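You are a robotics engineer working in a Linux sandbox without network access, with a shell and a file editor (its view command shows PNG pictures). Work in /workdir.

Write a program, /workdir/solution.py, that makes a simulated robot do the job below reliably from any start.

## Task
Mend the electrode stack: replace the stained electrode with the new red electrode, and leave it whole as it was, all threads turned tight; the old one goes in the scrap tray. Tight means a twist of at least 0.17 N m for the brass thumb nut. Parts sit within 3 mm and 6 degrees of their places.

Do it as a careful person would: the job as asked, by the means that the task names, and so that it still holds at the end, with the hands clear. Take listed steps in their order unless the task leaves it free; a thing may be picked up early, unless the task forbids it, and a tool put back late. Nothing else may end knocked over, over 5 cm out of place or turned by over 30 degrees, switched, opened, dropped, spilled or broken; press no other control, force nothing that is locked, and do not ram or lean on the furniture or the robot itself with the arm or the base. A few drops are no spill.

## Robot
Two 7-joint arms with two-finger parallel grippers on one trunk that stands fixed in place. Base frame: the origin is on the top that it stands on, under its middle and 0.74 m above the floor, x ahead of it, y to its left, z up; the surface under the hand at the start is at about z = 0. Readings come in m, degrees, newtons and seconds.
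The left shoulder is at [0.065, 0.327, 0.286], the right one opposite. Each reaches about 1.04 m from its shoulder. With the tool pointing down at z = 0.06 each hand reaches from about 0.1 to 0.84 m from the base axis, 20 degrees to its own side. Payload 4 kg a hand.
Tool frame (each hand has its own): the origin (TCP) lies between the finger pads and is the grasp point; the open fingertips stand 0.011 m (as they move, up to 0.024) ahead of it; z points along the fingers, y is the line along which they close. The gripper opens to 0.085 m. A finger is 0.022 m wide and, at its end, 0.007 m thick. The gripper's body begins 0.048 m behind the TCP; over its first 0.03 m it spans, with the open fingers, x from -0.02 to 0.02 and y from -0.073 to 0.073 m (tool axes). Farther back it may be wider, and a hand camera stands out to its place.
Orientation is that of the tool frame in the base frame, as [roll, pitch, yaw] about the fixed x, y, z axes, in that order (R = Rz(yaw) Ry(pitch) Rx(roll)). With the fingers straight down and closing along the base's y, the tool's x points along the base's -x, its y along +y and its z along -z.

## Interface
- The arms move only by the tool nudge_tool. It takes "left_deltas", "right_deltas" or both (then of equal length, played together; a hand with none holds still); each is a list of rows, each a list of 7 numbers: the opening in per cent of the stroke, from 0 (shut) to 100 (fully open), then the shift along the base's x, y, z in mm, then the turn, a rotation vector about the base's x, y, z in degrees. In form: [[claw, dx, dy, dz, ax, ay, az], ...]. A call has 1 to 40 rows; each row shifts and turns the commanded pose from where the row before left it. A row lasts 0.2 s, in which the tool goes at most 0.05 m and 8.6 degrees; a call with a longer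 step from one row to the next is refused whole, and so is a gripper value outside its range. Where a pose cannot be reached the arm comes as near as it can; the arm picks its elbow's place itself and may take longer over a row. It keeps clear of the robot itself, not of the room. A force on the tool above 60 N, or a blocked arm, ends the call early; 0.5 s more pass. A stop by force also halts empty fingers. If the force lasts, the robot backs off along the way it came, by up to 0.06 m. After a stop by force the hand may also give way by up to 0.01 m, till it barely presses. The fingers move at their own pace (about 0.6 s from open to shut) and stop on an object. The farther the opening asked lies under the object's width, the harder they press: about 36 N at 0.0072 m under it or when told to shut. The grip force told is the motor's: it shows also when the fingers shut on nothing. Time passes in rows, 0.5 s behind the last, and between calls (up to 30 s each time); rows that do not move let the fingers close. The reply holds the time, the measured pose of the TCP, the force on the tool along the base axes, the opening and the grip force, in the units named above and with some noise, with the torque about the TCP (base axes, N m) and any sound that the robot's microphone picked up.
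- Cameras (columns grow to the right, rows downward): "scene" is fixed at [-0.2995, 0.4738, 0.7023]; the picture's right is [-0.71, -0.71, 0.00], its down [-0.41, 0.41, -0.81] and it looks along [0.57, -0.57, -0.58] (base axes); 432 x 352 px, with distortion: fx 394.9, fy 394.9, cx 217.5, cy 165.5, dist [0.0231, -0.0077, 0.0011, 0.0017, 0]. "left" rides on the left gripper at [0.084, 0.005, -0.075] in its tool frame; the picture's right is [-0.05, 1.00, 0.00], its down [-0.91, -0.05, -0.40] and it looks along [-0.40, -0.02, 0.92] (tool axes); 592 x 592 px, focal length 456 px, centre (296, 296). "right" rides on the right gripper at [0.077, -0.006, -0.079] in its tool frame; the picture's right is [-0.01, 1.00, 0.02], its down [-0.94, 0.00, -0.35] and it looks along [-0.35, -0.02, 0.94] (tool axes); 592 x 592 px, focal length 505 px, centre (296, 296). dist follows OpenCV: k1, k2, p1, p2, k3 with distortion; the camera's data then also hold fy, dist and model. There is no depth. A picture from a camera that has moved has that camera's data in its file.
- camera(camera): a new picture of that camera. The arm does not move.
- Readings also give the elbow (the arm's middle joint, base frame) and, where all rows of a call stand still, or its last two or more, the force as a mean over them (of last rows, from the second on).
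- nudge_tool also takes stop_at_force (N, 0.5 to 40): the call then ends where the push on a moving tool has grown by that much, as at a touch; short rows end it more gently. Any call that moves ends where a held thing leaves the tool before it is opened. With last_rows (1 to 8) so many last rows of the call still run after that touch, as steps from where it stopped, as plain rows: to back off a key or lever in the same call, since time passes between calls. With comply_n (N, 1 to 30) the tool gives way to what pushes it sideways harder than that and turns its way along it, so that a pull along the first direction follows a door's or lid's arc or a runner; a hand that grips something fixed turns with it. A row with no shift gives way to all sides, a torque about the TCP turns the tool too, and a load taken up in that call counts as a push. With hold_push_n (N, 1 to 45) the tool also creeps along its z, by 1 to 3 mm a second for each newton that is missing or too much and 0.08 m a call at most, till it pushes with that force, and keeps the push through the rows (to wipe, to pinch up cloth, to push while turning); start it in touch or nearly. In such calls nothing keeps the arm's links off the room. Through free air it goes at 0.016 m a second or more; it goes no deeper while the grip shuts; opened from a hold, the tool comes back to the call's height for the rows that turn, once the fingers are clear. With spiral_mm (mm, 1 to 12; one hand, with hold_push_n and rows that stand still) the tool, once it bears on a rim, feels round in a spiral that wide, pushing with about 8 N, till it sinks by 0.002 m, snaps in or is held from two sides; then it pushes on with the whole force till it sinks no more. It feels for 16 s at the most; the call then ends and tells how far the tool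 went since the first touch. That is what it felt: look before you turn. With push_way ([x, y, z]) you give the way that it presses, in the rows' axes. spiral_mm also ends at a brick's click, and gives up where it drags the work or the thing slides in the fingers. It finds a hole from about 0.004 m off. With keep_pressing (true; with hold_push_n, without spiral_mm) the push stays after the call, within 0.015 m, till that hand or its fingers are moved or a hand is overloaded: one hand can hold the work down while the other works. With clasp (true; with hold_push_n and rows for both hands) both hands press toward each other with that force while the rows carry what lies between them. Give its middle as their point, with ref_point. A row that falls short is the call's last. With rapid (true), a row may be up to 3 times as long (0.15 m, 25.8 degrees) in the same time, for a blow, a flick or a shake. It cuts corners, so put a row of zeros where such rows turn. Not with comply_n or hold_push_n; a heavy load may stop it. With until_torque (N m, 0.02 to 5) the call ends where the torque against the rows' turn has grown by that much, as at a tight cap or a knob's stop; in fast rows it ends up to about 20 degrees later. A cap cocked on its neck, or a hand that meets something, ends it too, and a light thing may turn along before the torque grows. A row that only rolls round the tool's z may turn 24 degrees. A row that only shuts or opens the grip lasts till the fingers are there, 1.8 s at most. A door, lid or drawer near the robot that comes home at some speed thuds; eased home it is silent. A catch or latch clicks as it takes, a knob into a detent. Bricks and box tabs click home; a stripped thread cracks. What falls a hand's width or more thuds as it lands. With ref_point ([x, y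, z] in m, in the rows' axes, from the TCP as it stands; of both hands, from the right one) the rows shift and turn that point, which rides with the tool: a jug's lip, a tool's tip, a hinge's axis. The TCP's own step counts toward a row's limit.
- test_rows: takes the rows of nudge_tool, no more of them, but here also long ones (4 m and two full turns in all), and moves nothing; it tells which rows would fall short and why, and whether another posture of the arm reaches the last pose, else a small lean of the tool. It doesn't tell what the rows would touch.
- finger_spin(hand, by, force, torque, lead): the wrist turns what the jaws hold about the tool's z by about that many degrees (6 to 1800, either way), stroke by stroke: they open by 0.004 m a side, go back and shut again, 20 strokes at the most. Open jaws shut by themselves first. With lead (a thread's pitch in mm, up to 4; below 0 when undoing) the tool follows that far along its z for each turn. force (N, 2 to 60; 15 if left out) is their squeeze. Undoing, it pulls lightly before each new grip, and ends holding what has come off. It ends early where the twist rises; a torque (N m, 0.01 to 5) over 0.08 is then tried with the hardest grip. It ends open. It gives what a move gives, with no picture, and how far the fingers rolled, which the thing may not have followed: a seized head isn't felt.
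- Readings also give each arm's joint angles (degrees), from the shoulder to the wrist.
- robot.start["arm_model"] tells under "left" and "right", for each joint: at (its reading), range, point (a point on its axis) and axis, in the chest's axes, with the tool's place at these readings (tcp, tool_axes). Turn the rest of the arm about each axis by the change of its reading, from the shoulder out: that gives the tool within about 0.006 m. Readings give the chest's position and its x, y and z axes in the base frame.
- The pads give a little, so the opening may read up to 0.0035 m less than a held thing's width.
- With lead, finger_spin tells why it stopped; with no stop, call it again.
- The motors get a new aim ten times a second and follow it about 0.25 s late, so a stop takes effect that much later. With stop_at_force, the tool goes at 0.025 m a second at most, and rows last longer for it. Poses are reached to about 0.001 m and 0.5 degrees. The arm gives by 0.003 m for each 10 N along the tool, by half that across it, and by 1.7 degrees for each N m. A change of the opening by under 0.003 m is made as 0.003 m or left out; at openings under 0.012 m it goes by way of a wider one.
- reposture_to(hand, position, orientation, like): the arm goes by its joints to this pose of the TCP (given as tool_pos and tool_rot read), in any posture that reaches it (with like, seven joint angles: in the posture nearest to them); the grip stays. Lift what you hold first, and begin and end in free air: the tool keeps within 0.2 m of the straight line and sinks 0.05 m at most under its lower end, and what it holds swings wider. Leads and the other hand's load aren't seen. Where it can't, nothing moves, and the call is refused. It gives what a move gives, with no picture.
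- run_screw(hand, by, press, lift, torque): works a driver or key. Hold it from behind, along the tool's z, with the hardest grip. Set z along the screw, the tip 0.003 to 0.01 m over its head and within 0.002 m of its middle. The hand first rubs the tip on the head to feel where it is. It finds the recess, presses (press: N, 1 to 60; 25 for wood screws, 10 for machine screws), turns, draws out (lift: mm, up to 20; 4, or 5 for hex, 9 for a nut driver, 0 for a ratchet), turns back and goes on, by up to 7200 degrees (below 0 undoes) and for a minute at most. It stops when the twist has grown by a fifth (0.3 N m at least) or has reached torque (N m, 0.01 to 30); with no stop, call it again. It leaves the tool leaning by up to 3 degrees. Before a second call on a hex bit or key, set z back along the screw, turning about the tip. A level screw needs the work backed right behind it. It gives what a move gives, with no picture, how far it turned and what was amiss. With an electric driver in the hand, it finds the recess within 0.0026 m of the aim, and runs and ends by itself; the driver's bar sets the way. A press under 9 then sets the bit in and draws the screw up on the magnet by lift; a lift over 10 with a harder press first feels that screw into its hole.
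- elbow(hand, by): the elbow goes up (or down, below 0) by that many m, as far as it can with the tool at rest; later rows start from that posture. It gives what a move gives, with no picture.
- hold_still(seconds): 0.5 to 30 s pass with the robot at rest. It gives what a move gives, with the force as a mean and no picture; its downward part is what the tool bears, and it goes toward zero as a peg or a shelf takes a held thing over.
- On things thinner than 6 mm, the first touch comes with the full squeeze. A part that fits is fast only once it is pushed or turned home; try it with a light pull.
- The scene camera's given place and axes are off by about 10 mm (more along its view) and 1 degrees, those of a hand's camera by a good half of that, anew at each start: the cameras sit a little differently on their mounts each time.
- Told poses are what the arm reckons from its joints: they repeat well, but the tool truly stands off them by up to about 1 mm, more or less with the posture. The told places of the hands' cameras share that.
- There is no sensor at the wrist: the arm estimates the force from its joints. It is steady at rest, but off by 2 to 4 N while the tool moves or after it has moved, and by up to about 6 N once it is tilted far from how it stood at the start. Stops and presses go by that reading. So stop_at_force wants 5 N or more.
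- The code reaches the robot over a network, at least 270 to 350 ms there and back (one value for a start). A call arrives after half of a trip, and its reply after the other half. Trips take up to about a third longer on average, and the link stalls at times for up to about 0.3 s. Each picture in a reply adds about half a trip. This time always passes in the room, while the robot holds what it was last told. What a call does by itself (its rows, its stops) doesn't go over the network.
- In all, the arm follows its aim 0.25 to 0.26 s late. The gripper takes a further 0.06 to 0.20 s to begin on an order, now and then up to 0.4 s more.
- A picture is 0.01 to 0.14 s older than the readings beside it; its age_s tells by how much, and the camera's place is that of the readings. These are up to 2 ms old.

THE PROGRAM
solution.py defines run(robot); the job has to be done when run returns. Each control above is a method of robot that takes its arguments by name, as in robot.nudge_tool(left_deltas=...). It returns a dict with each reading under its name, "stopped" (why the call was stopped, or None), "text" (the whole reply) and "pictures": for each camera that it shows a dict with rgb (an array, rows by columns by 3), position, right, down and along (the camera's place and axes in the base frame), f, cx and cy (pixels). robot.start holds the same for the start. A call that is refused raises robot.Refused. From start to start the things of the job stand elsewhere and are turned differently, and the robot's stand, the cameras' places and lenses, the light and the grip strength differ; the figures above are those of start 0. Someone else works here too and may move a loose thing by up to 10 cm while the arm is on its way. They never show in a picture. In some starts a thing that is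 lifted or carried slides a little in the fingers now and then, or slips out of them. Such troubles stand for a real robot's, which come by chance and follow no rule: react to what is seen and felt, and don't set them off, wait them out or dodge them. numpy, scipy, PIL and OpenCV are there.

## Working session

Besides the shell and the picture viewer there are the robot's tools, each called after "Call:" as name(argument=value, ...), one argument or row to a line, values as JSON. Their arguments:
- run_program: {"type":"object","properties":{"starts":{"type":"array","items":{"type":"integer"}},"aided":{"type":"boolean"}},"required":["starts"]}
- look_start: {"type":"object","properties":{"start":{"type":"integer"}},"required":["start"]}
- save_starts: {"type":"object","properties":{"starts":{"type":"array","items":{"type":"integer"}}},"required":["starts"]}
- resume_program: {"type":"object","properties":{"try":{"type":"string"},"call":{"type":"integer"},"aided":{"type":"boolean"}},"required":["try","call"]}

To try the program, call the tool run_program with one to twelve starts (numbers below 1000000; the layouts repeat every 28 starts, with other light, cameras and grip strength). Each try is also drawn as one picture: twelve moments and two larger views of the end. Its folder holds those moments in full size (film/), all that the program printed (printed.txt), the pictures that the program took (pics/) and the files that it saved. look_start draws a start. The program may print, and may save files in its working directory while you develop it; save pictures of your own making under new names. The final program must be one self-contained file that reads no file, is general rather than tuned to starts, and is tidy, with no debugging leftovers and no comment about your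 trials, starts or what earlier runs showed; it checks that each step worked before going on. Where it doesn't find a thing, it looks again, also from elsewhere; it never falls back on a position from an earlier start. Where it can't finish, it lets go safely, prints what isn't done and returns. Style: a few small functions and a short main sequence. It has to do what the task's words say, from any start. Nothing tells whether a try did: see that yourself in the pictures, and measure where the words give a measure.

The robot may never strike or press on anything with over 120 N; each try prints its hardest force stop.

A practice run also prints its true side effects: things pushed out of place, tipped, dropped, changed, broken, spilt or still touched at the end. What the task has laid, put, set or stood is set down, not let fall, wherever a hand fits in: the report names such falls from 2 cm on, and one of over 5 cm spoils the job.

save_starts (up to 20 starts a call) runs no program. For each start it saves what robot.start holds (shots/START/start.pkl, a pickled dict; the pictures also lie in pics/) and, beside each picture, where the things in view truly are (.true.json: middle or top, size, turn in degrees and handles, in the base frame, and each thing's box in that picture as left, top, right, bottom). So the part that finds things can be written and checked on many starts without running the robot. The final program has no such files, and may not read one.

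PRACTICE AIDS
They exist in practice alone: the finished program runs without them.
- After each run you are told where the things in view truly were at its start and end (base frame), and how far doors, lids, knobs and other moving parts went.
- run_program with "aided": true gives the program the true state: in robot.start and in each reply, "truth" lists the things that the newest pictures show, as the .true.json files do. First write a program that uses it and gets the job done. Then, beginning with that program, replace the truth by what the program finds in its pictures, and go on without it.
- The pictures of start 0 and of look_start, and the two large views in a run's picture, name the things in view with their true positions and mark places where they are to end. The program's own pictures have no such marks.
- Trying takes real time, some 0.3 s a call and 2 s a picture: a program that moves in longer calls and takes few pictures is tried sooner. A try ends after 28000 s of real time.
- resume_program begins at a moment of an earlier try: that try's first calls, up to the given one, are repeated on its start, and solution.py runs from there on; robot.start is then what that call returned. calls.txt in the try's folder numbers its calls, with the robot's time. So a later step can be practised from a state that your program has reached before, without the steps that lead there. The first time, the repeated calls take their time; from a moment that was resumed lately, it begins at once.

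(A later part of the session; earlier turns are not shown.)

```bash
cd /workdir && sed -n 500,980p solution.py
```

```text
        self.robot = self.robot_points()

    @staticmethod
    def robot_points():
        """Points on the robot's post with its bracket, and on the feet of both arms."""
        rings = [circle(np.array([0, 0, z]), 0.053)[0] for z in (0.02, 0.05)]
        rings += [outline(np.array([0.015, 0, z]), 0, [0.122, 0.056])[0] for z in (0.09, 0.12)]
        for z in np.arange(0.05, 0.6, 0.04):
            rings.append(circle(np.array([0.03 - 0.2 * z, 0, z]), 0.025)[0][::3])
            rings += [circle(at_height(SHOULDER * [1, side, 1], z), 0.06)[0][::2] for side in (1, -1)]
        return np.concatenate(rings)

    def unmap(self, point, yaw, size):
        """Take a thing whose shape is known out of the map of heights."""
        self.heights[outside_by(self.cells, point, yaw, size) < 0.02] = 0
        self.heights = ndimage.grey_opening(self.heights, 3)

    def mark(self, point, yaw, size):
        """Put something low that was felt but not seen into the map of heights."""
        self.heights = np.maximum(self.heights, 0.02 * (outside_by(self.cells, point, yaw, size) < 0))

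    def hides(self, view, point):
        """Whether the pile or a tall thing stands in the line of sight to a point on the table."""
        ray = view.slide(point, np.linspace(self.table, self.pile_top, 20)[:, None])
        return (self.heights.flat[gap(self.cells, point).argmin()] > 0.1
                or outside_by(ray, self.middle, self.yaw, ELECTRODE * self.unit).min() < 0.003)

    def obstacles(self, skip=None):
        """Points on top of everything that the hand could meet."""
        raised = self.heights > 0
        base = at_height(self.middle, self.table + BASE_PLATE[2] * self.unit)
        points = [self.robot, self.cells[raised] + self.heights[raised, None] * UP,
                  outline(base, self.yaw, BASE_PLATE * self.unit)[0]]
        points += [outline(at_height(self.middle, z), self.yaw, ELECTRODE * self.unit)[0]
                   for z in np.arange(self.pile_top, self.table, -0.02)]
        points += [circle(rod, 0.003)[0][::6] for rod in self.rods]
        points += [outline(part.point, part.yaw, part.size)[0] for part in self.parts
                   if part is not skip and part.point is not None]
        return np.concatenate(points)


def clearance(obstacles, pose, opening, load=None):
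    """Least distance from obstacle points to the hand, and to a load of a given size between its fingers."""
    # Boxes in the tool's axes that reach back without end: least x, most x, half width, foremost z.
    boxes = [(-0.012, 0.012, opening / 2 + 0.008, FINGERTIP), (-0.012, 0.012, opening / 2 + 0.014, 0.012),
             (-0.018, 0.018, opening / 2 + 0.033, -0.022), (-0.02, 0.02, 0.07, -0.055),
             (-0.056, 0.045, 0.045, -0.09), (0.0, 0.102, 0.028, -0.072)]
    if load is not None:
        boxes.append((-load[0] / 2, load[0] / 2, load[1] / 2, FINGERTIP + 0.008))
    nearby = obstacles[gap(obstacles, pose.backed(0.15).point) < 0.2]
    x, y, z = pose.rotation.inv().apply(nearby - pose.point).T
    excess = np.array([[np.maximum(low - x, x - high), abs(y) - half, z - front] for low, high, half, front in boxes])
    distances = np.linalg.norm(np.maximum(excess, 0), axis=1) + np.minimum(excess.max(axis=1), 0)
    return distances.min(initial=1)


# ---------------------------------------------------------------- the hand

def plain_posture(side, pose, like=None):
    """The order that brings an arm to a pose with its elbow up, or with its joints like the given ones."""
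    mirror = 1 if side == "right" else -1
    way = bearing(pose.point - SHOULDER * [1, mirror, 1])
    like = like or [mirror * way, 20, 0, 90, 0, 70, near_angle(180 + mirror * (pose.yaw - way), 0)]
    return dict(hand=side, position=pose.point.tolist(), like=[float(angle) for angle in like],
                orientation=pose.rotation.as_euler("xyz", degrees=True).tolist())


class Hand:
    """The right hand: its moves, its grip and its camera."""

    def __init__(self, robot):
        self.robot = robot
        self.reply = robot.start
        self.opening = FULL_OPENING
        self.load = None
        self.fell_short = False
        self.camera = Camera()

    @property
    def pose(self):
        point = np.array(self.reply["right_tool_pos"])
        axes = Rotation.from_euler("xyz", self.reply["right_tool_rot"], degrees=True).as_matrix()
        lean = Rotation.align_vectors([axes[:, 2]], [-UP])[0]
        yaw = bearing(-lean.inv().apply(axes[:, 0]))
        wound = easy_yaw(point) + self.reply["right_joint angles"][6]
        return Pose(point, near_angle(yaw, wound), lean.as_rotvec(degrees=True))

    @property
    def height(self):
        return self.reply["right_tool_pos"][2]

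    @property
    def width(self):
        return self.reply["right_gripper_width"]

    @property
    def twisted(self):
        """Whether the arm's joints have drifted toward their ends."""
        return self.fell_short or (abs(self.reply["right_joint angles"][2]) > 100 and not self.load)

    def call(self, tool, **arguments):
        """Use one of the robot's controls; gives why it stopped early, or an empty text."""
        self.reply = tool(**arguments)
        self.fell_short |= "right hand out of reach" in self.reply["text"]
        if self.load and self.width < 0.008:
            self.load.point, self.load.fallen = self.pose.point, True
            name, self.load = self.load.name, None
            raise Dropped(f"the {name} slipped out of the fingers")
        return self.reply["stopped"] or ""

    def nudge(self, steps, **options):
        rows = [[100 * self.opening / FULL_OPENING, *map(float, step)] for step in steps]
        stopped = self.call(self.robot.nudge_tool, right_deltas=rows, **options)
        if "left the tool" in stopped:
            self.call(self.robot.hold_still, seconds=1.0)
        return stopped

    def move(self, goal, step=0.035, **options):
        """Go straight to a pose, by step metres in each row; gives why it stopped early."""
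        poses = poses_between(self.pose, goal, step, 8)
        steps = [[*(b.point - a.point) * 1000, *(b.rotation * a.rotation.inv()).as_rotvec(degrees=True)]
                 for a, b in zip(poses, poses[1:])]
        for first in range(0, len(steps), 40):
            stopped = self.nudge(steps[first:first + 40], **options)
            if stopped:
                return stopped
        return ""

    def untwist(self, toward=SHOULDER + heading(0)):
        """Rise over everything and give the arm a plain posture, facing a point; in stages, if one swing is refused."""
        point = at_height(SHOULDER + 0.38 * heading(np.clip(bearing(toward - SHOULDER), -20, 55)), OVER_ALL + 0.02)
        goal = Pose(point, easy_yaw(point))
        self.move(self.pose.at(max(self.height, point[2])))
        for _ in range(2):
            with contextlib.suppress(self.robot.Refused):
                self.call(self.robot.reposture_to, **plain_posture("right", goal))
                break
            self.move(goal)
        self.fell_short = False

    def settle(self, goal):
        """Work off what a long move leaves over."""
        for _ in range(2):
            if gap(self.pose.point, goal.point) > 0.0008 or abs(near_angle(self.pose.yaw - goal.yaw, 0)) > 0.7:
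                self.move(goal)

    def feel(self, goal, step=0.002, force=6):
        """Go gently toward a pose; tells whether something was in the way."""
        for _ in range(4):
            before = self.pose.point
            if not self.move(goal, step, stop_at_force=force):
                return False
            if np.linalg.norm(self.pose.point - before) < 0.0015:
                break
            step = 0.001
        return True

    def open(self, opening):
        self.opening, self.load = float(opening), None
        self.nudge([np.zeros(6)])

    def grasp(self, part):
        """Shut the fingers; tells whether the part is between them."""
        self.open(0)
        widths = part.size[1:] if part.fallen or part.tilt else part.size[1]
        self.load = part if np.min(np.abs(self.width - widths)) < 0.004 else None
        return self.load is not None

    def feel_for_rod(self):
        """Press the load down lightly and circle till it slips over the rod ends."""
        self.nudge(np.zeros((3, 6)), hold_push_n=5, spiral_mm=4)

    def spin(self, by, **options):
        """Turn the nut between the fingers along its thread; gives why that stopped early."""
        self.load, lead = None, THREAD_PITCH_MM if by > 0 else -THREAD_PITCH_MM
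        return self.call(self.robot.finger_spin, hand="right", by=by, lead=lead, **options)

    def picture(self):
        return self.robot.camera(camera="right")["pictures"]["right"]

    def look(self):
        return View(self.picture(), self.camera)


class LeftHand:
    """The left hand, which keeps out of the way except to turn a plate over."""

    def __init__(self, right):
        self.right = right

    def call(self, tool, **arguments):
        """Use one of the robot's controls; tells whether it ran to its end, which it doesn't if a part slips out."""
        self.right.reply = tool(**arguments)
        stopped = self.right.reply["stopped"]
        if stopped and "left the tool" not in stopped:
            raise GiveUp("the left hand met something on its way")
        return not stopped

    def go(self, pose, like=None):
        for _ in range(2):
            if self.call(self.right.robot.reposture_to, **plain_posture("left", pose, like)):
                break

    def withdraw(self):
        """Go to the resting place the long way round, with the right hand out of the way."""
        with slip_noted():
            self.right.untwist()
        self.go(LEFT_MIDWAY)
        self.go(LEFT_REST)

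    def nudge(self, opening, ahead=0.0, roll=0.0):
        """Go along the fingers, or roll about them the way that the wrist has room for; gives the opening."""
        right = self.right
        axis = Rotation.from_euler("xyz", right.reply["left_tool_rot"], degrees=True).apply(UP)
        count = int(max(abs(ahead) / 0.01, roll / 8)) + 1
        step = np.outer([1000 * ahead, np.copysign(roll, -right.reply["left_joint angles"][6])], axis) / count
        self.call(right.robot.nudge_tool, left_deltas=[[100 * opening / FULL_OPENING, *step.ravel().tolist()]] * count)
        if roll:
            self.call(right.robot.elbow, hand="left", by=0.1)
        return right.reply["left_gripper_width"]


def ready_arms(hand):
    """Lift both hands, put the left one aside and the right one where the survey begins."""
    robot, left = hand.robot, LeftHand(hand)
    rises = {f"{side}_deltas": [[100, 0, 0, 100 * max(0.5 - robot.start[f"{side}_tool_pos"][2], 0), 0, 0, 0]] * 10
             for side in ("left", "right")}
    robot.nudge_tool(**rises)
    try:
        left.go(LEFT_REST)
    except robot.Refused:
        left.withdraw()
    hand.untwist(SURVEY[0].point)


# ---------------------------------------------------------------- getting to know the scene

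def pictures_from(hand, poses):
    pictures = []
    for pose in poses:
        hand.move(pose)
        pictures.append(hand.picture())
    return pictures


def stack_sightings(hand, pictures):
    """The views that agree on where the stack's pair of nuts is, each with its pair."""
    views = [View(picture, hand.camera) for picture in pictures]
    seen = [(view, pair) for view in views if (pair := nut_pair(view)) is not None]
    groups = [[other for other in seen if gap(other[1].mean(0), pair.mean(0)) < 0.04] for _, pair in seen]
    return max(groups, key=len, default=[])


def find_stack(hand):
    """Look over the table; gives the pictures and roughly the stack's middle."""
    pictures = []
    for poses in (SURVEY, WIDER_SURVEY):
        pictures += pictures_from(hand, poses)
        hand.camera.cast = colour_cast(pictures)
        seen = stack_sightings(hand, pictures)
        if len(seen) >= 2:
            return pictures, np.mean([pair for _, pair in seen], axis=(0, 1))
    raise GiveUp("the stack was not found")


def calibrate(hand, middle):
    """Circle over the stack to learn how the camera sits; gives the pictures and the tops of the nuts."""
    pictures = []
    for turns in ((135, 45, -45, -135), (-100, -20, 20, 100)):
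        heights = (0.28, 0.205, 0.205, 0.28) * 2
        poses = [Pose(at_height(middle, z), easy_yaw(middle) + turn) for z, turn in zip(heights, np.repeat(turns, 2))]
        hand.move(poses[0].at(hand.height))
        pictures += pictures_from(hand, poses)
        seen = stack_sightings(hand, pictures)
        if len(seen) >= 6:
            mount, tops, misfit = fit_mount(*zip(*seen))
            if misfit < 1:
                hand.camera.mount = mount
                return pictures, tops
    raise GiveUp("the nuts could not be measured")


def touch(hand, point, yaw):
    """The height of the surface near a point, felt with the shut fingertips."""
    above = Pose(point + (FINGERTIP + 0.025) * UP, yaw)
    hand.move(above.at(max(hand.height, above.point[2])))
    hand.move(above)
    if not hand.feel(above.backed(-0.05)):
        raise GiveUp("the top of the stack was not felt")
    surface = hand.height - FINGERTIP - 0.001
    hand.move(hand.pose.backed(0.03))
    return surface


def measure_stack(hand, tops):
    """Touch a nut and the clamp bar: that fixes the heights, which the camera alone leaves open."""
    yaw = Bench(tops, tops[0, 2]).yaw
    hand.open(0)
    error = touch(hand, tops[0], yaw) - tops[0, 2]
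    hand.camera.mount[3:] += hand.look().axes.T @ UP * error
    return Bench(tops, touch(hand, tops.mean(0) + (error - NUT[2] * gap(*tops)) * UP, yaw))


def survey(hand):
    """Find and measure the stack and map the table; gives the bench and the views."""
    overview, middle = find_stack(hand)
    close, tops = calibrate(hand, middle)
    bench = measure_stack(hand, tops)
    views = [View(picture, hand.camera) for picture in overview + close]
    bench.heights = height_bounds(views, bench.cells, bench.CELL)
    bench.unmap(bench.middle, bench.yaw, BASE_PLATE * bench.unit)
    return bench, views


# ---------------------------------------------------------------- finding and handling loose parts

class Handler:
    """Finds, picks up, carries and sets down the loose things on the bench."""

    def __init__(self, hand, bench):
        self.hand, self.bench = hand, bench
        self.grip = Grip()

    def has_room(self, poses):
        load, obstacles = self.hand.load, self.bench.obstacles(self.hand.load)
        return all(within_span(pose) and clearance(obstacles, pose, self.hand.width, load and load.size) > 0.012
                   for pose in poses)

    def way_to(self, goal):
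        """The corners of the lowest free way to a pose, straight or else with a turn over the stack; or None."""
        start, middle = self.hand.pose, self.bench.middle
        heights = [*np.arange(max(start.point[2], goal.point[2]), OVER_ALL, 0.015), OVER_ALL]
        for detour, z in itertools.product(([], [pose._replace(point=middle) for pose in (start, goal)]), heights):
            corners = [pose.at(z) for pose in (start, *detour, goal)]
            poses = corners[:1]
            for corner in corners[1:]:
                poses += poses_between(poses[-1], corner, 0.015, 10)[1:]
            if self.has_room(poses[1:]):
                return [*corners, goal]
        return None

    def travel(self, goal):
        """Go to a pose without touching anything: up, across and down."""
        hand = self.hand
        for _ in range(2):
            if hand.twisted:
                hand.untwist(goal.point)
            for pose in self.way_to(goal) or [hand.pose.at(OVER_ALL), goal.at(OVER_ALL), goal]:
                if len(poses_between(hand.pose, pose, 0.002, 1)) > 2 and hand.move(pose):
                    raise GiveUp("the hand met something on its way")
            if np.linalg.norm(hand.pose.point - goal.point) < 0.005:
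                break
        hand.fell_short = False

    def views_of(self, point, height=0.22):
        """Views of a point on the table from several sides, as long as more are asked for."""
        inward = heading(bearing(SHOULDER - point))
        for turn, side in itertools.product((0, -90, 90, 180), (0.05, -0.05)):
            yaw = self.bench.yaw + turn
            for nearer, z in itertools.product((0, 0.04, 0.08), (height, 0.3, OVER_ALL)):
                offset = side * heading(yaw + 90) - (0.36 * z - 0.05) * heading(yaw) + nearer * inward
                pose = Pose(at_height(point + offset, z), yaw)
                if reachable(pose) and self.has_room([pose]):
                    self.travel(pose)
                    yield self.hand.look()
                    break

    def views_of_table(self):
        for pose in SURVEY + WIDER_SURVEY:
            self.travel(pose)
            yield self.hand.look()

    def likeliest(self, part, view, found):
        """Of some sets of points in a view, the one nearest to the part that is not another nut; or None."""
        nuts = [other.point for other in self.bench.parts if other.is_nut and other is not part]
        found = [points for points in found
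                 if all(gap(points.mean(0), view.slide(nut, points[0, 2])) > 0.015 for nut in nuts)]
        return min(found, key=lambda points: gap(points.mean(0), part.point), default=None)

    def holes_of(self, part, view):
        """The part's holes in a view, as they would lie if it is flat on the table; or None."""
        bench = self.bench
        z = bench.table + part.size[2]
        if part.is_nut:
            found = [hole[None] for hole in nuts_in(view, z, bench.unit) if not bench.hides(view, hole)]
        else:
            found = plates_in(view, z, part.size, bench.unit, part.colour)
        return self.likeliest(part, view, [holes[np.argsort(holes @ heading(part.yaw))] for holes in found])

    def outline_of(self, part, view):
        """The edge of a patch of the part's colour and length in a view; or None."""
        hue = YELLOW_HUE if part.is_nut else view.camera.hues.get(part.colour)
        patches = [] if hue is None else patches_in(view, self.bench.table + part.size[2], hue)
        return self.likeliest(part, view, [edge for edge in patches if not self.bench.hides(view, edge.mean(0))
                                           and 0.42 < gap(edge, edge.mean(0)).max() / part.size[0] < 0.7])

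    def place_by_outlines(self, part, views, top=None):
        """Work out how a part lies from its outlines in several views; tells whether they fit."""
        outlines = [(view.eye, edge) for view in views if (edge := self.outline_of(part, view)) is not None]
        fits = [fit_attitude(some, part.corners, top) for some in itertools.combinations(outlines, 2 + (top is None))]
        middle, yaw, tilt, misfit = min(fits, key=lambda fit: fit[3], default=(None, 0, 0, 1))
        if misfit > 0.025 * part.size[0] or not 0 < middle[2] - self.bench.table < 0.035:
            return False
        if part.is_nut:
            part.yaw, part.tilt = yaw + 90, 0 if tilt < 25 else 180 if tilt > 125 else min(tilt, 90)
        else:
            part.yaw, part.tilt = yaw, 90 * (45 < tilt < 135)
        if part.tilt or top is None:
            part.point, part.fallen = middle + (0.2 if part.is_nut else 0.5) * part.size[2] * UP, True
        return True

    def place_by_holes(self, part, views, sightings):
        """Work out how a part lies from its holes in two views; tells whether they agree."""
        eyes = np.array([view.eye for view in views])
        holes, misses = zip(*(triangulate(eyes, np.array(pair)) for pair in zip(*sightings)))
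        lift = np.array(holes)[:, 2] - self.bench.table - part.size[2]
        if gap(*eyes) < 0.04 or max(misses) > 0.0012 or not -0.005 < lift.min() < 0.022 or lift.max() > 0.05:
            return False
        part.place(holes)
        part.tilt = 0
        if part.is_nut:
            self.place_by_outlines(part, views, part.point)
        elif part.colour not in ("grey", "brown"):
            part.tilt = 0 if any(shows_seal(view, part.point, part.yaw, part.size) for view in views) else 180
        return True

    def pin_down(self, part):
        """Look at the part from several sides till it is clear how it lies; tells whether that worked."""
        views, last = [], None
        for view in self.views_of(part.point):
            views.append(view)
            if (holes := self.holes_of(part, view)) is not None:
                part.place(holes)
                if last and self.place_by_holes(part, *zip(last, (view, holes))):
                    return True
                last = view, holes
        return self.place_by_outlines(part, views)

    def glimpse(self, part, view):
        """Note roughly where a view shows the part; tells whether it does."""
        if (holes := self.holes_of(part, view)) is not None:
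            part.place(holes)
        elif (edge := self.outline_of(part, view)) is not None:
            part.point = edge.mean(0)
        else:
            return False
        return True

    def locate(self, part):
        """Find a part where it was last seen, or else anywhere on the table."""
        if not self.pin_down(part):
            if not any(self.glimpse(part, view) and self.pin_down(part) for view in self.views_of_table()):
                raise GiveUp(f"the {part.name} was not found")

    def sight_tray(self, views):
        tray = self.bench.tray
        for view in views:
            if place := tray_in(view, self.bench.table + tray.size[2], tray.size):
                tray.point, tray.yaw = place
                return True
        return False

    def locate_tray(self):
        tray = self.bench.tray
        nearby = [] if tray.point is None else self.views_of(tray.point, 0.28)
        if not self.sight_tray(itertools.chain(nearby, self.views_of_table())):
            raise GiveUp("the scrap tray was not found")

    def choose_grip(self, part):
        """The plainest grip on a part that the arm reaches and has room for, or None."""
        obstacles = self.bench.obstacles(part)
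        turns = range(0, 360, 30) if part.is_nut and part.tilt % 180 == 0 else (0, 180)
        shifts = (0,) if part.is_nut else (0, 0.015, -0.015, 0.028, -0.028)
        options = itertools.product(turns, (0, 12, -12, 24, -24), (0, 14, -14), shifts, (0.016, 0.008))
        plain_turn = self.bench.yaw - part.yaw if part.is_nut else 0
        grips = sorted(itertools.starmap(Grip, options), key=lambda grip: (
            grip.awkwardness, -grip.slack, abs(near_angle(grip.turn - plain_turn, 0))))
        if part.is_nut and part.tilt:
            grips.sort(key=lambda grip: abs(grip.pitch + 24) if part.tilt == 180 else abs(grip.pitch + 12) + grip.turn)
        best, most = None, -0.004
        for grip in grips:
```

```bash
cd /workdir && sed -n 980,1440p solution.py
```

```text
        for grip in grips:
            pose = grip.pose(part, part.point, part.yaw)
            room = clearance(obstacles, pose, part.size[1] + grip.slack) if reachable(pose) else -1
            if room > 0.004:
                return grip
            if room > most:
                best, most = grip, room
        return best

    def remap(self, part):
        """Look again at how high things stand round a part, which may have shoved them aside."""
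        bench, views = self.bench, list(self.views_of(part.point, 0.3))
        bench.heights = np.minimum(bench.heights, height_bounds(views, bench.cells, bench.CELL))
        bench.unmap(part.point, part.yaw, part.size - 0.02)

    def drag_clear(self, part):
        """Press the shut fingertips on a part that is hemmed in, and draw it toward the open."""
        hand, obstacles = self.hand, self.bench.obstacles(part)
        poses = [Grip(pitch=pitch).tilted(part.point, part.yaw + turn)
                 for pitch, turn in itertools.product(range(-24, 25, 8), range(0, 360, 90))]
        pose = max(filter(reachable, poses), key=lambda pose: clearance(obstacles, pose, 0), default=None)
        if pose is None or clearance(obstacles, pose.at(pose.point[2] + 0.04), 0) < 0:
            raise GiveUp(f"there is no room to take hold of the {part.name}")
        edge, _ = outline(part.point, part.yaw, part.size)
        walls = obstacles[obstacles[:, 2] > part.point[2] - 0.8 * part.size[2], None]
        way = max((heading(angle) for angle in range(0, 360, 15)), key=lambda way: gap(walls, edge + 0.03 * way).min())
        hand.open(0)
        self.travel(pose.at(pose.point[2] + 0.04))
        if hand.feel(pose.at(pose.point[2] - 0.01)) and hand.height < pose.point[2] + 0.012:
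            hand.nudge([[*3 * way, 0, 0, 0]] * 10, hold_push_n=8, push_way=[0, 0, -1])
        hand.move(hand.pose.at(pose.point[2] + 0.04), 0.015)
        part.point, part.fallen = part.point + 0.03 * way, True

    def still_there(self, part, yaw):
        """Whether the camera, facing along yaw, shows the part's nearest hole where it was; a fallen one may not."""
        hole = part.point - (0 if part.is_nut else self.bench.unit / 2) * heading(yaw)
        channel, radius = yellowness if part.is_nut else brightness, HOLE_RADIUS * self.bench.unit
        return part.fallen or centre_hole(self.hand.look(), hole, radius, channel)[1] > SURE_HOLE

    def reach_round(self, part, pose):
        """Lower the open fingers to a pose; tells whether they got there with the part between them."""
        hand = self.hand
        if not self.still_there(part, pose.yaw):
            return False
        if hand.feel(pose, 0.004):
            hand.move(hand.pose.backed(0.0015))
        if not self.still_there(part, pose.yaw):
            return False
        blocked = hand.height > pose.point[2] + 0.005
        if blocked:
            self.bench.mark(pose.backed(-FINGERTIP).point, pose.yaw, np.array([0.012, part.opening + 0.016]))
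        return not blocked

    def pick(self, part):
        """Take a part off the table; tells whether it is in the hand."""
        hand = self.hand
        self.locate(part)
        grip = self.choose_grip(part)
        if grip is None:
            self.remap(part)
            self.drag_clear(part)
            return False
        self.grip, pose = grip, grip.pose(part, part.point, part.yaw)
        hand.open(part.size[1] + grip.slack)
        self.travel(pose.backed(0.045))
        hand.settle(pose.backed(0.045))
        if self.reach_round(part, pose) and not hand.grasp(part):
            hand.open(part.size[1] + grip.slack)
        hand.move(pose.backed(0.045), 0.015)
        return hand.load is part

    def fits(self, part, point, yaw, spare, obstacles):
        """Whether the part in the hand can be brought to a place, and picked up there with a plain grip."""
        pose, plain = self.grip.pose(part, point, yaw), Grip(self.grip.turn).pose(part, point - 0.004 * UP, yaw)
        margin = 0.012 if spare else 0.005
        return (reachable(pose) and reachable(plain) and clearance(obstacles, pose, part.opening) > margin
                and clearance(obstacles, plain, part.opening, part.size + spare) > 0.012
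                and self.way_to(pose) is not None)

    def free_spot(self, part):
        """A roomy place for the part near the stack; on a full table, a tighter or remoter one."""
        bench, obstacles = self.bench, self.bench.obstacles(part)
        cells = bench.cells[::2, ::2][bench.heights[::2, ::2] == 0] + part.size[2] * UP
        cells = cells[(cells[:, 0] > 0.08) & (KDTree(obstacles[:, :2]).query(cells[:, :2])[0] > 0.033)]
        cells = cells[np.argsort(gap(cells, bench.middle) + 0.3 * np.abs(gap(cells, SHOULDER) - 0.42))]
        for spare, stretch in ((0.04, 0.17), (0.02, 0.17), (0.01, 0.2), (0.0, 0.23)):
            handy = cells[np.abs(gap(cells, SHOULDER) - 0.45) < stretch]
            for turn, cell in itertools.product((0, 90, 30, 60, -30, 120, 150, 180, -60, -90), handy):
                yaw = bench.yaw - turn - self.grip.turn
                if self.fits(part, cell, yaw, spare, obstacles):
                    return cell, yaw
        raise GiveUp(f"there is no room to put down the {part.name}")

    def set_down(self, part, point, yaw):
        """Lower the part in the hand to a place and let go; if it meets something early, keep it and tell so."""
        hand, pose = self.hand, self.grip.pose(part, point, yaw)
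        above = pose.at(pose.point[2] + 0.04)
        self.travel(above)
        askew = 0.2 * part.size[0] if part.fallen else 0.001
        landed = hand.feel(pose.at(pose.point[2] - 0.012)) and hand.height < pose.point[2] + part.hold + askew
        if landed:
            hand.open(part.size[1] + 0.012)
            part.point, part.yaw, part.fallen = point, yaw, False
        hand.move(above, 0.015)
        return landed

    def park(self, part):
        """Set the part in the hand down on a free spot of the table."""
        self.grip = self.grip._replace(roll=0.0)
        for _ in range(4):
            point, yaw = self.free_spot(part)
            if self.set_down(part, point, yaw):
                return
            self.bench.mark(point, yaw, part.size + 0.02)
        raise GiveUp(f"the {part.name} could not be put down")

    def tip_nut(self, nut):
        """Set the nut in the hand down with the hand leaning far over, which tips it on by a step."""
        self.grip = Grip(pitch=55)
        self.park(nut)
        self.hand.untwist(nut.point)

    def roll_plate(self, plate):
        """Pass the plate in the hand to the left hand, which rolls it over and gives it back; then put it down."""
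        hand, left = self.hand, LeftHand(self.hand)
        offer = Grip().pose(plate, HANDOVER.point + plate.size[2] / 2 * UP, HANDOVER.yaw)
        take = Grip(pitch=89.9).tilted(HANDOVER.point, HANDOVER.yaw).backed(plate.size[0] / 2 - 0.02)
        hand.untwist()
        left.go(LEFT_MIDWAY)
        left.go(take.backed(0.08), LEFT_REACHING_ACROSS)
        with slip_noted():
            self.travel(offer)
            left.nudge(plate.opening, ahead=0.08)
            if abs(left.nudge(0) - hand.width) < 0.004:
                plate.point, plate.fallen = offer.point, True
                hand.open(plate.opening)
                hand.move(offer.backed(0.04), 0.02)
                left.nudge(0, roll=plate.tilt)
                hand.feel(offer, 0.005)
                hand.grasp(plate)
        left.nudge(plate.opening)
        left.nudge(plate.opening, ahead=-0.08)
        left.withdraw()
        self.grip = Grip()
        if hand.load:
            self.park(plate)

    def fetch(self, part):
        """Get a part upright and squarely into the hand; one that lay badly is first put down where there is room."""
        for _ in range(10):
            if not self.pick(part):
                continue
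            if part.tilt and part.is_nut:
                self.tip_nut(part)
            elif part.tilt and not self.grip.awkwardness:
                self.roll_plate(part)
            elif part.fallen or self.grip.awkwardness:
                self.park(part)
            else:
                self.grip = Grip()
                return True
        raise GiveUp(f"the {part.name} could not be picked up")


# ---------------------------------------------------------------- the work on the stack

class Repair(Handler):
    """Takes the stack apart and builds it up again."""

    def take_stock(self, views):
        """Find the tray and the red electrode before anything is undone; gives the red electrode."""
        bench = self.bench
        if not self.sight_tray(views):
            self.locate_tray()
        bench.unmap(bench.tray.point, bench.tray.yaw, bench.tray.size)
        red = Part("red electrode", "red", ELECTRODE * bench.unit, bench.middle, bench.yaw)
        for view in views:
            if (holes := self.holes_of(red, view)) is not None:
                red.place(holes)
                self.hand.camera.red_hue = np.median(near_angle(face_hsv(view, red.point, red.yaw, red.size)[0], 0))
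                break
        else:
            self.locate(red)
        bench.unmap(red.point, red.yaw, red.size)
        bench.parts.append(red)
        return red

    def over_rods(self, part, point):
        """The pose that holds a part just clear of the rod ends."""
        return Grip().pose(part, point + (part.size[2] + 0.012) * UP, self.bench.yaw)

    def nut_lift(self, nut, rod):
        """How far over the clamp bar the nut sits on a rod, by the camera; None if it isn't there."""
        seat = at_height(rod, self.bench.bar_top + nut.size[2])
        self.hand.open(nut.opening)
        for turn in (0, -60, 60):
            self.travel(Pose(seat + 0.05 * UP, self.bench.yaw + turn))
            view = self.hand.look()
            for hole in nuts_in(view, seat[2] + 0.004, self.bench.unit):
                top, miss = triangulate(np.array([view.eye, rod + UP]), np.array([hole, rod]))
                if miss < 0.002 and -0.004 < top[2] - seat[2] < 0.02:
                    nut.point = at_height(rod, top[2])
                    return top[2] - seat[2]
        return None

    def reach_nut(self, nut):
        """Put the open fingers round a nut on its rod."""
        pose = Grip().pose(nut, nut.point, self.bench.yaw)
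        self.hand.move(pose.backed(0.016))
        self.hand.settle(pose.backed(0.016))
        if self.hand.feel(pose, 0.004):
            raise GiveUp("the fingers do not go round the nut")

    def unscrew(self, nut, rod, lift):
        """Undo a nut by some turns; tells whether it is now free and in the hand.

        Near the thread's end a light pull tries it. One that holds is turned back a little, in case it has caught.
        """
        hand, self.grip = self.hand, Grip()
        self.reach_nut(nut)
        came_off = "come off" in hand.spin(-1800)
        if (came_off or lift > 0.0035) and hand.grasp(nut):
            clear = self.over_rods(nut, rod).point[2]
            hand.feel(hand.pose.at(clear), 0.003, 8)
            if hand.height > clear - 0.004:
                return True
            hand.spin(90)
        return False

    def remove_nut(self, rod):
        """Take the nut off a rod and put it on the table; gives the nut."""
        nut = Part("thumb nut", "brass", NUT * self.bench.unit, rod, self.bench.yaw)
        self.bench.parts.append(nut)
        for _ in range(12):
            lift = self.nut_lift(nut, rod)
            if lift is None:
                nut.fallen = True
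                self.locate(nut)
                return nut
            with slip_noted():
                if self.unscrew(nut, rod, lift):
                    self.park(nut)
                    return nut
        raise GiveUp(f"a {nut.name} does not come off")

    def top_colour(self):
        """The colour of the uppermost plate on the rods."""
        bench = self.bench
        for turn in (0, -50, 50):
            self.travel(Pose(bench.middle + 0.05 * UP, bench.yaw + turn))
            top = at_height(bench.middle, bench.pile_top)
            if colour := face_colour(self.hand.look(), top, bench.yaw, ELECTRODE * bench.unit):
                return colour
        raise GiveUp("the top of the stack could not be made out")

    def top_plate(self):
        """The uppermost plate on the rods."""
        bench, colour = self.bench, self.top_colour()
        if bench.pile_top == bench.bar_top and colour == "grey":
            return Part("clamp bar", colour, CLAMP_BAR * bench.unit)
        if bench.pile_top < bench.table + (BASE_PLATE[2] + ELECTRODE[2]) * bench.unit:
            raise GiveUp("no stained electrode was found")
        if colour in ("red", "brown"):
            return Part("stained electrode", "brown", ELECTRODE * bench.unit)
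        return Part(f"{colour} electrode", colour, ELECTRODE * bench.unit)

    def lift_off(self, plate):
        """Draw the uppermost plate up off the rods; tells whether that worked."""
        hand, bench = self.hand, self.bench
        seat, clear = at_height(bench.middle, bench.pile_top), self.over_rods(plate, bench.middle)
        self.grip, plate.fallen = Grip(), False
        hand.open(plate.opening)
        self.travel(clear)
        hand.settle(clear)
        if hand.feel(self.grip.pose(plate, seat, bench.yaw), 0.005) or not hand.grasp(plate):
            return False
        return not (hand.feel(clear, 0.005, 12) and hand.move(hand.pose.at(clear.point[2]), 0.003, comply_n=2))

    def remove_plate(self, plate, put_down):
        """Take the uppermost plate off the rods and put it down; if it slips back on them, take it again."""
        for _ in range(5):
            with slip_noted():
                if not self.lift_off(plate):
                    continue
                put_down(plate)
            if plate.fallen:
                self.hand.open(plate.opening)
                if self.top_plate().name == plate.name:
                    continue
                self.locate(plate)
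            self.bench.pile_top -= plate.size[2]
            self.bench.parts.append(plate)
            return
        raise GiveUp(f"the {plate.name} does not come off the rods")

    def pose_in_tray(self, plate):
        """The least tilted pose that the arm reaches and that holds the plate on the tray's floor."""
        bench, tray = self.bench, self.bench.tray
        point = at_height(tray.point, bench.table + TRAY_FLOOR * bench.unit + plate.size[2])
        obstacles, inward = bench.obstacles(plate), heading(bearing(point - SHOULDER) + 90)
        for tilt, skew, turn in itertools.product((0, 5, 10, 15, 20, 25, 30, -10, -20), (0, 20, -20), (0, 180)):
            yaw = near_angle(2 * tray.yaw, 2 * bench.yaw) / 2 + skew + turn
            pose = Grip().pose(plate, point, yaw).backed(-FINGERTIP)._replace(lean=tilt * inward).backed(FINGERTIP)
            if reachable(pose) and clearance(obstacles, pose.at(pose.point[2] + 0.03), plate.size[1] + 0.012) > 0.008:
                return pose
        raise GiveUp("the scrap tray is out of reach")

    def lay_in_tray(self, plate):
        """Lower the plate in the hand into the tray and let go; if it meets the rim, put it on the table."""
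        hand, pose = self.hand, self.pose_in_tray(plate)
        sag = np.abs(pose.rotation.as_matrix()[2, :2]) @ plate.size[:2] / 2
        above = pose.at(pose.point[2] + sag + 0.04)
        self.travel(above)
        if hand.feel(pose.at(pose.point[2] - 0.008), force=5) and hand.height < pose.point[2] + sag + plate.hold:
            hand.open(plate.size[1] + 0.012)
            plate.point = at_height(self.bench.tray.point, self.bench.table + plate.size[2])
            plate.yaw, plate.fallen = pose.yaw, False
        hand.move(above, 0.015)
        if hand.load:
            self.park(plate)

    def is_in_tray(self, plate):
        tray = self.bench.tray
        self.locate(plate)
        self.locate_tray()
        edge, _ = outline(plate.point, plate.yaw, plate.size)
        return outside_by(edge, tray.point, tray.yaw, tray.size).max() < 0 and plate.point[2] < tray.point[2] + 0.002

    def scrap(self, plate):
        """Take the stained electrode off the rods and see that it is laid, not dropped, in the tray."""
        self.locate_tray()
        self.remove_plate(plate, self.lay_in_tray)
        for _ in range(5):
            if self.is_in_tray(plate) and not plate.fallen:
                return
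            with slip_noted():
                self.fetch(plate)
                self.lay_in_tray(plate)
        raise GiveUp("the stained electrode is not in the scrap tray")

    def thread_on(self, part, axis, top):
        """Slide the part in the hand down the rods till its top is at a height; tells whether it got there."""
        hand, clear = self.hand, self.over_rods(part, axis)
        seated = Grip().pose(part, at_height(axis, top), self.bench.yaw).point[2]
        on_rod_ends = clear.point[2] - 0.012
        self.travel(clear)
        hand.settle(clear)
        for attempt in range(4):
            if attempt:
                hand.feel_for_rod()
            for z, step in ((on_rod_ends - 0.005, 0.002), (seated + 0.012, 0.005), (seated - 0.004, 0.002)):
                if hand.height > z and hand.feel(hand.pose.at(z), step):
                    break
            slid = min(part.hold, on_rod_ends - seated - 0.0015) if attempt else 0.003
            if hand.height < seated + slid:
                return True
        return False

    def install(self, plate):
        """Put a plate back on the rods and see that it lies on the pile; one that slipped down them is seated anew."""
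        hand, bench = self.hand, self.bench
        clear = self.over_rods(plate, bench.middle).point[2]
        without, with_it = bench.pile_top, bench.pile_top + plate.size[2]
        for _ in range(6):
            with slip_noted():
                held = self.lift_off(plate) if bench.pile_top == with_it else self.fetch(plate)
                if held and not self.thread_on(plate, bench.middle, with_it):
                    hand.move(hand.pose.at(clear), 0.005)
                    self.park(plate)
            hand.open(plate.opening)
            hand.move(hand.pose.at(max(clear, hand.height)), 0.02)
            bench.pile_top = with_it
            if self.top_colour() != plate.colour:
                bench.pile_top = without
            elif not plate.fallen:
                return bench.parts.remove(plate)
        raise GiveUp(f"the {plate.name} does not go on the rods")

    def start_nut(self, nut, rod):
        """Set a nut on its rod and give it a first turn."""
        for _ in range(5):
            with slip_noted():
                self.fetch(nut)
                if not self.thread_on(nut, rod, self.bench.bar_top + THREAD_LENGTH * self.bench.unit + nut.size[2]):
                    self.hand.move(self.over_rods(nut, rod), 0.005)
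                    self.park(nut)
                    continue
                self.hand.spin(360)
            if self.nut_lift(nut, rod) is not None:
                return
        raise GiveUp(f"a {nut.name} does not go on its rod")

    def tighten(self, nut, rod):
        """Turn a nut down till it sits on the clamp bar and resists the torque; where the pads slip, less is asked."""
        torque, resists = TIGHT_TORQUE, False
        for _ in range(14):
            lift = self.nut_lift(nut, rod)
            if lift is None:
                self.start_nut(nut, rod)
                continue
            seated = lift < 0.002
            if seated and resists:
                return
            self.reach_nut(nut)
            if resists:
                self.hand.spin(-360)
            resists = "torque asked for" in self.hand.spin(1800, torque=torque)
            if seated and not resists:
                torque = max(0.8 * torque, LEAST_TORQUE)
        raise GiveUp(f"a {nut.name} is not tight")

    def stand_clear(self):
        """Put down what is still in the hand, on a free spot or else right here, and lift the hand away."""
        hand = self.hand
        with slip_noted(), contextlib.suppress(GiveUp):
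            if hand.load:
                self.park(hand.load)
        with slip_noted():
            if hand.load:
                hand.feel(hand.pose.at(self.bench.table), 0.004)
        hand.open(min(hand.width + 0.012, FULL_OPENING))
        hand.move(hand.pose.at(0.33), 0.02)


def mend(repair, views, to_do):
    red = repair.take_stock(views)
    rods = repair.bench.rods
    nuts = [repair.remove_nut(rod) for rod in rods]
    good = []
    while (plate := repair.top_plate()).colour != "brown":
        repair.remove_plate(plate, repair.park)
        good.append(plate)
    repair.scrap(plate)
    to_do.pop(0)
    for plate in [red, *reversed(good)]:
        repair.install(plate)
    to_do.pop(0)
    for nut, rod in zip(nuts, rods):
        repair.start_nut(nut, rod)
        repair.tighten(nut, rod)
    for nut, rod in zip(nuts, rods):
        repair.tighten(nut, rod)
    to_do.pop(0)


def run(robot):
    hand, repair = Hand(robot), None
    to_do = ["stained electrode to the scrap tray", "stack rebuilt with the red electrode", "both nuts tight"]
    try:
        ready_arms(hand)
        bench, views = survey(hand)
        repair = Repair(hand, bench)
        mend(repair, views, to_do)
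    except (GiveUp, robot.Refused) as reason:
        print(f"Stopped: {reason}. Not done: {'; '.join(to_do)}.")
    if repair:
        repair.stand_clear()
```

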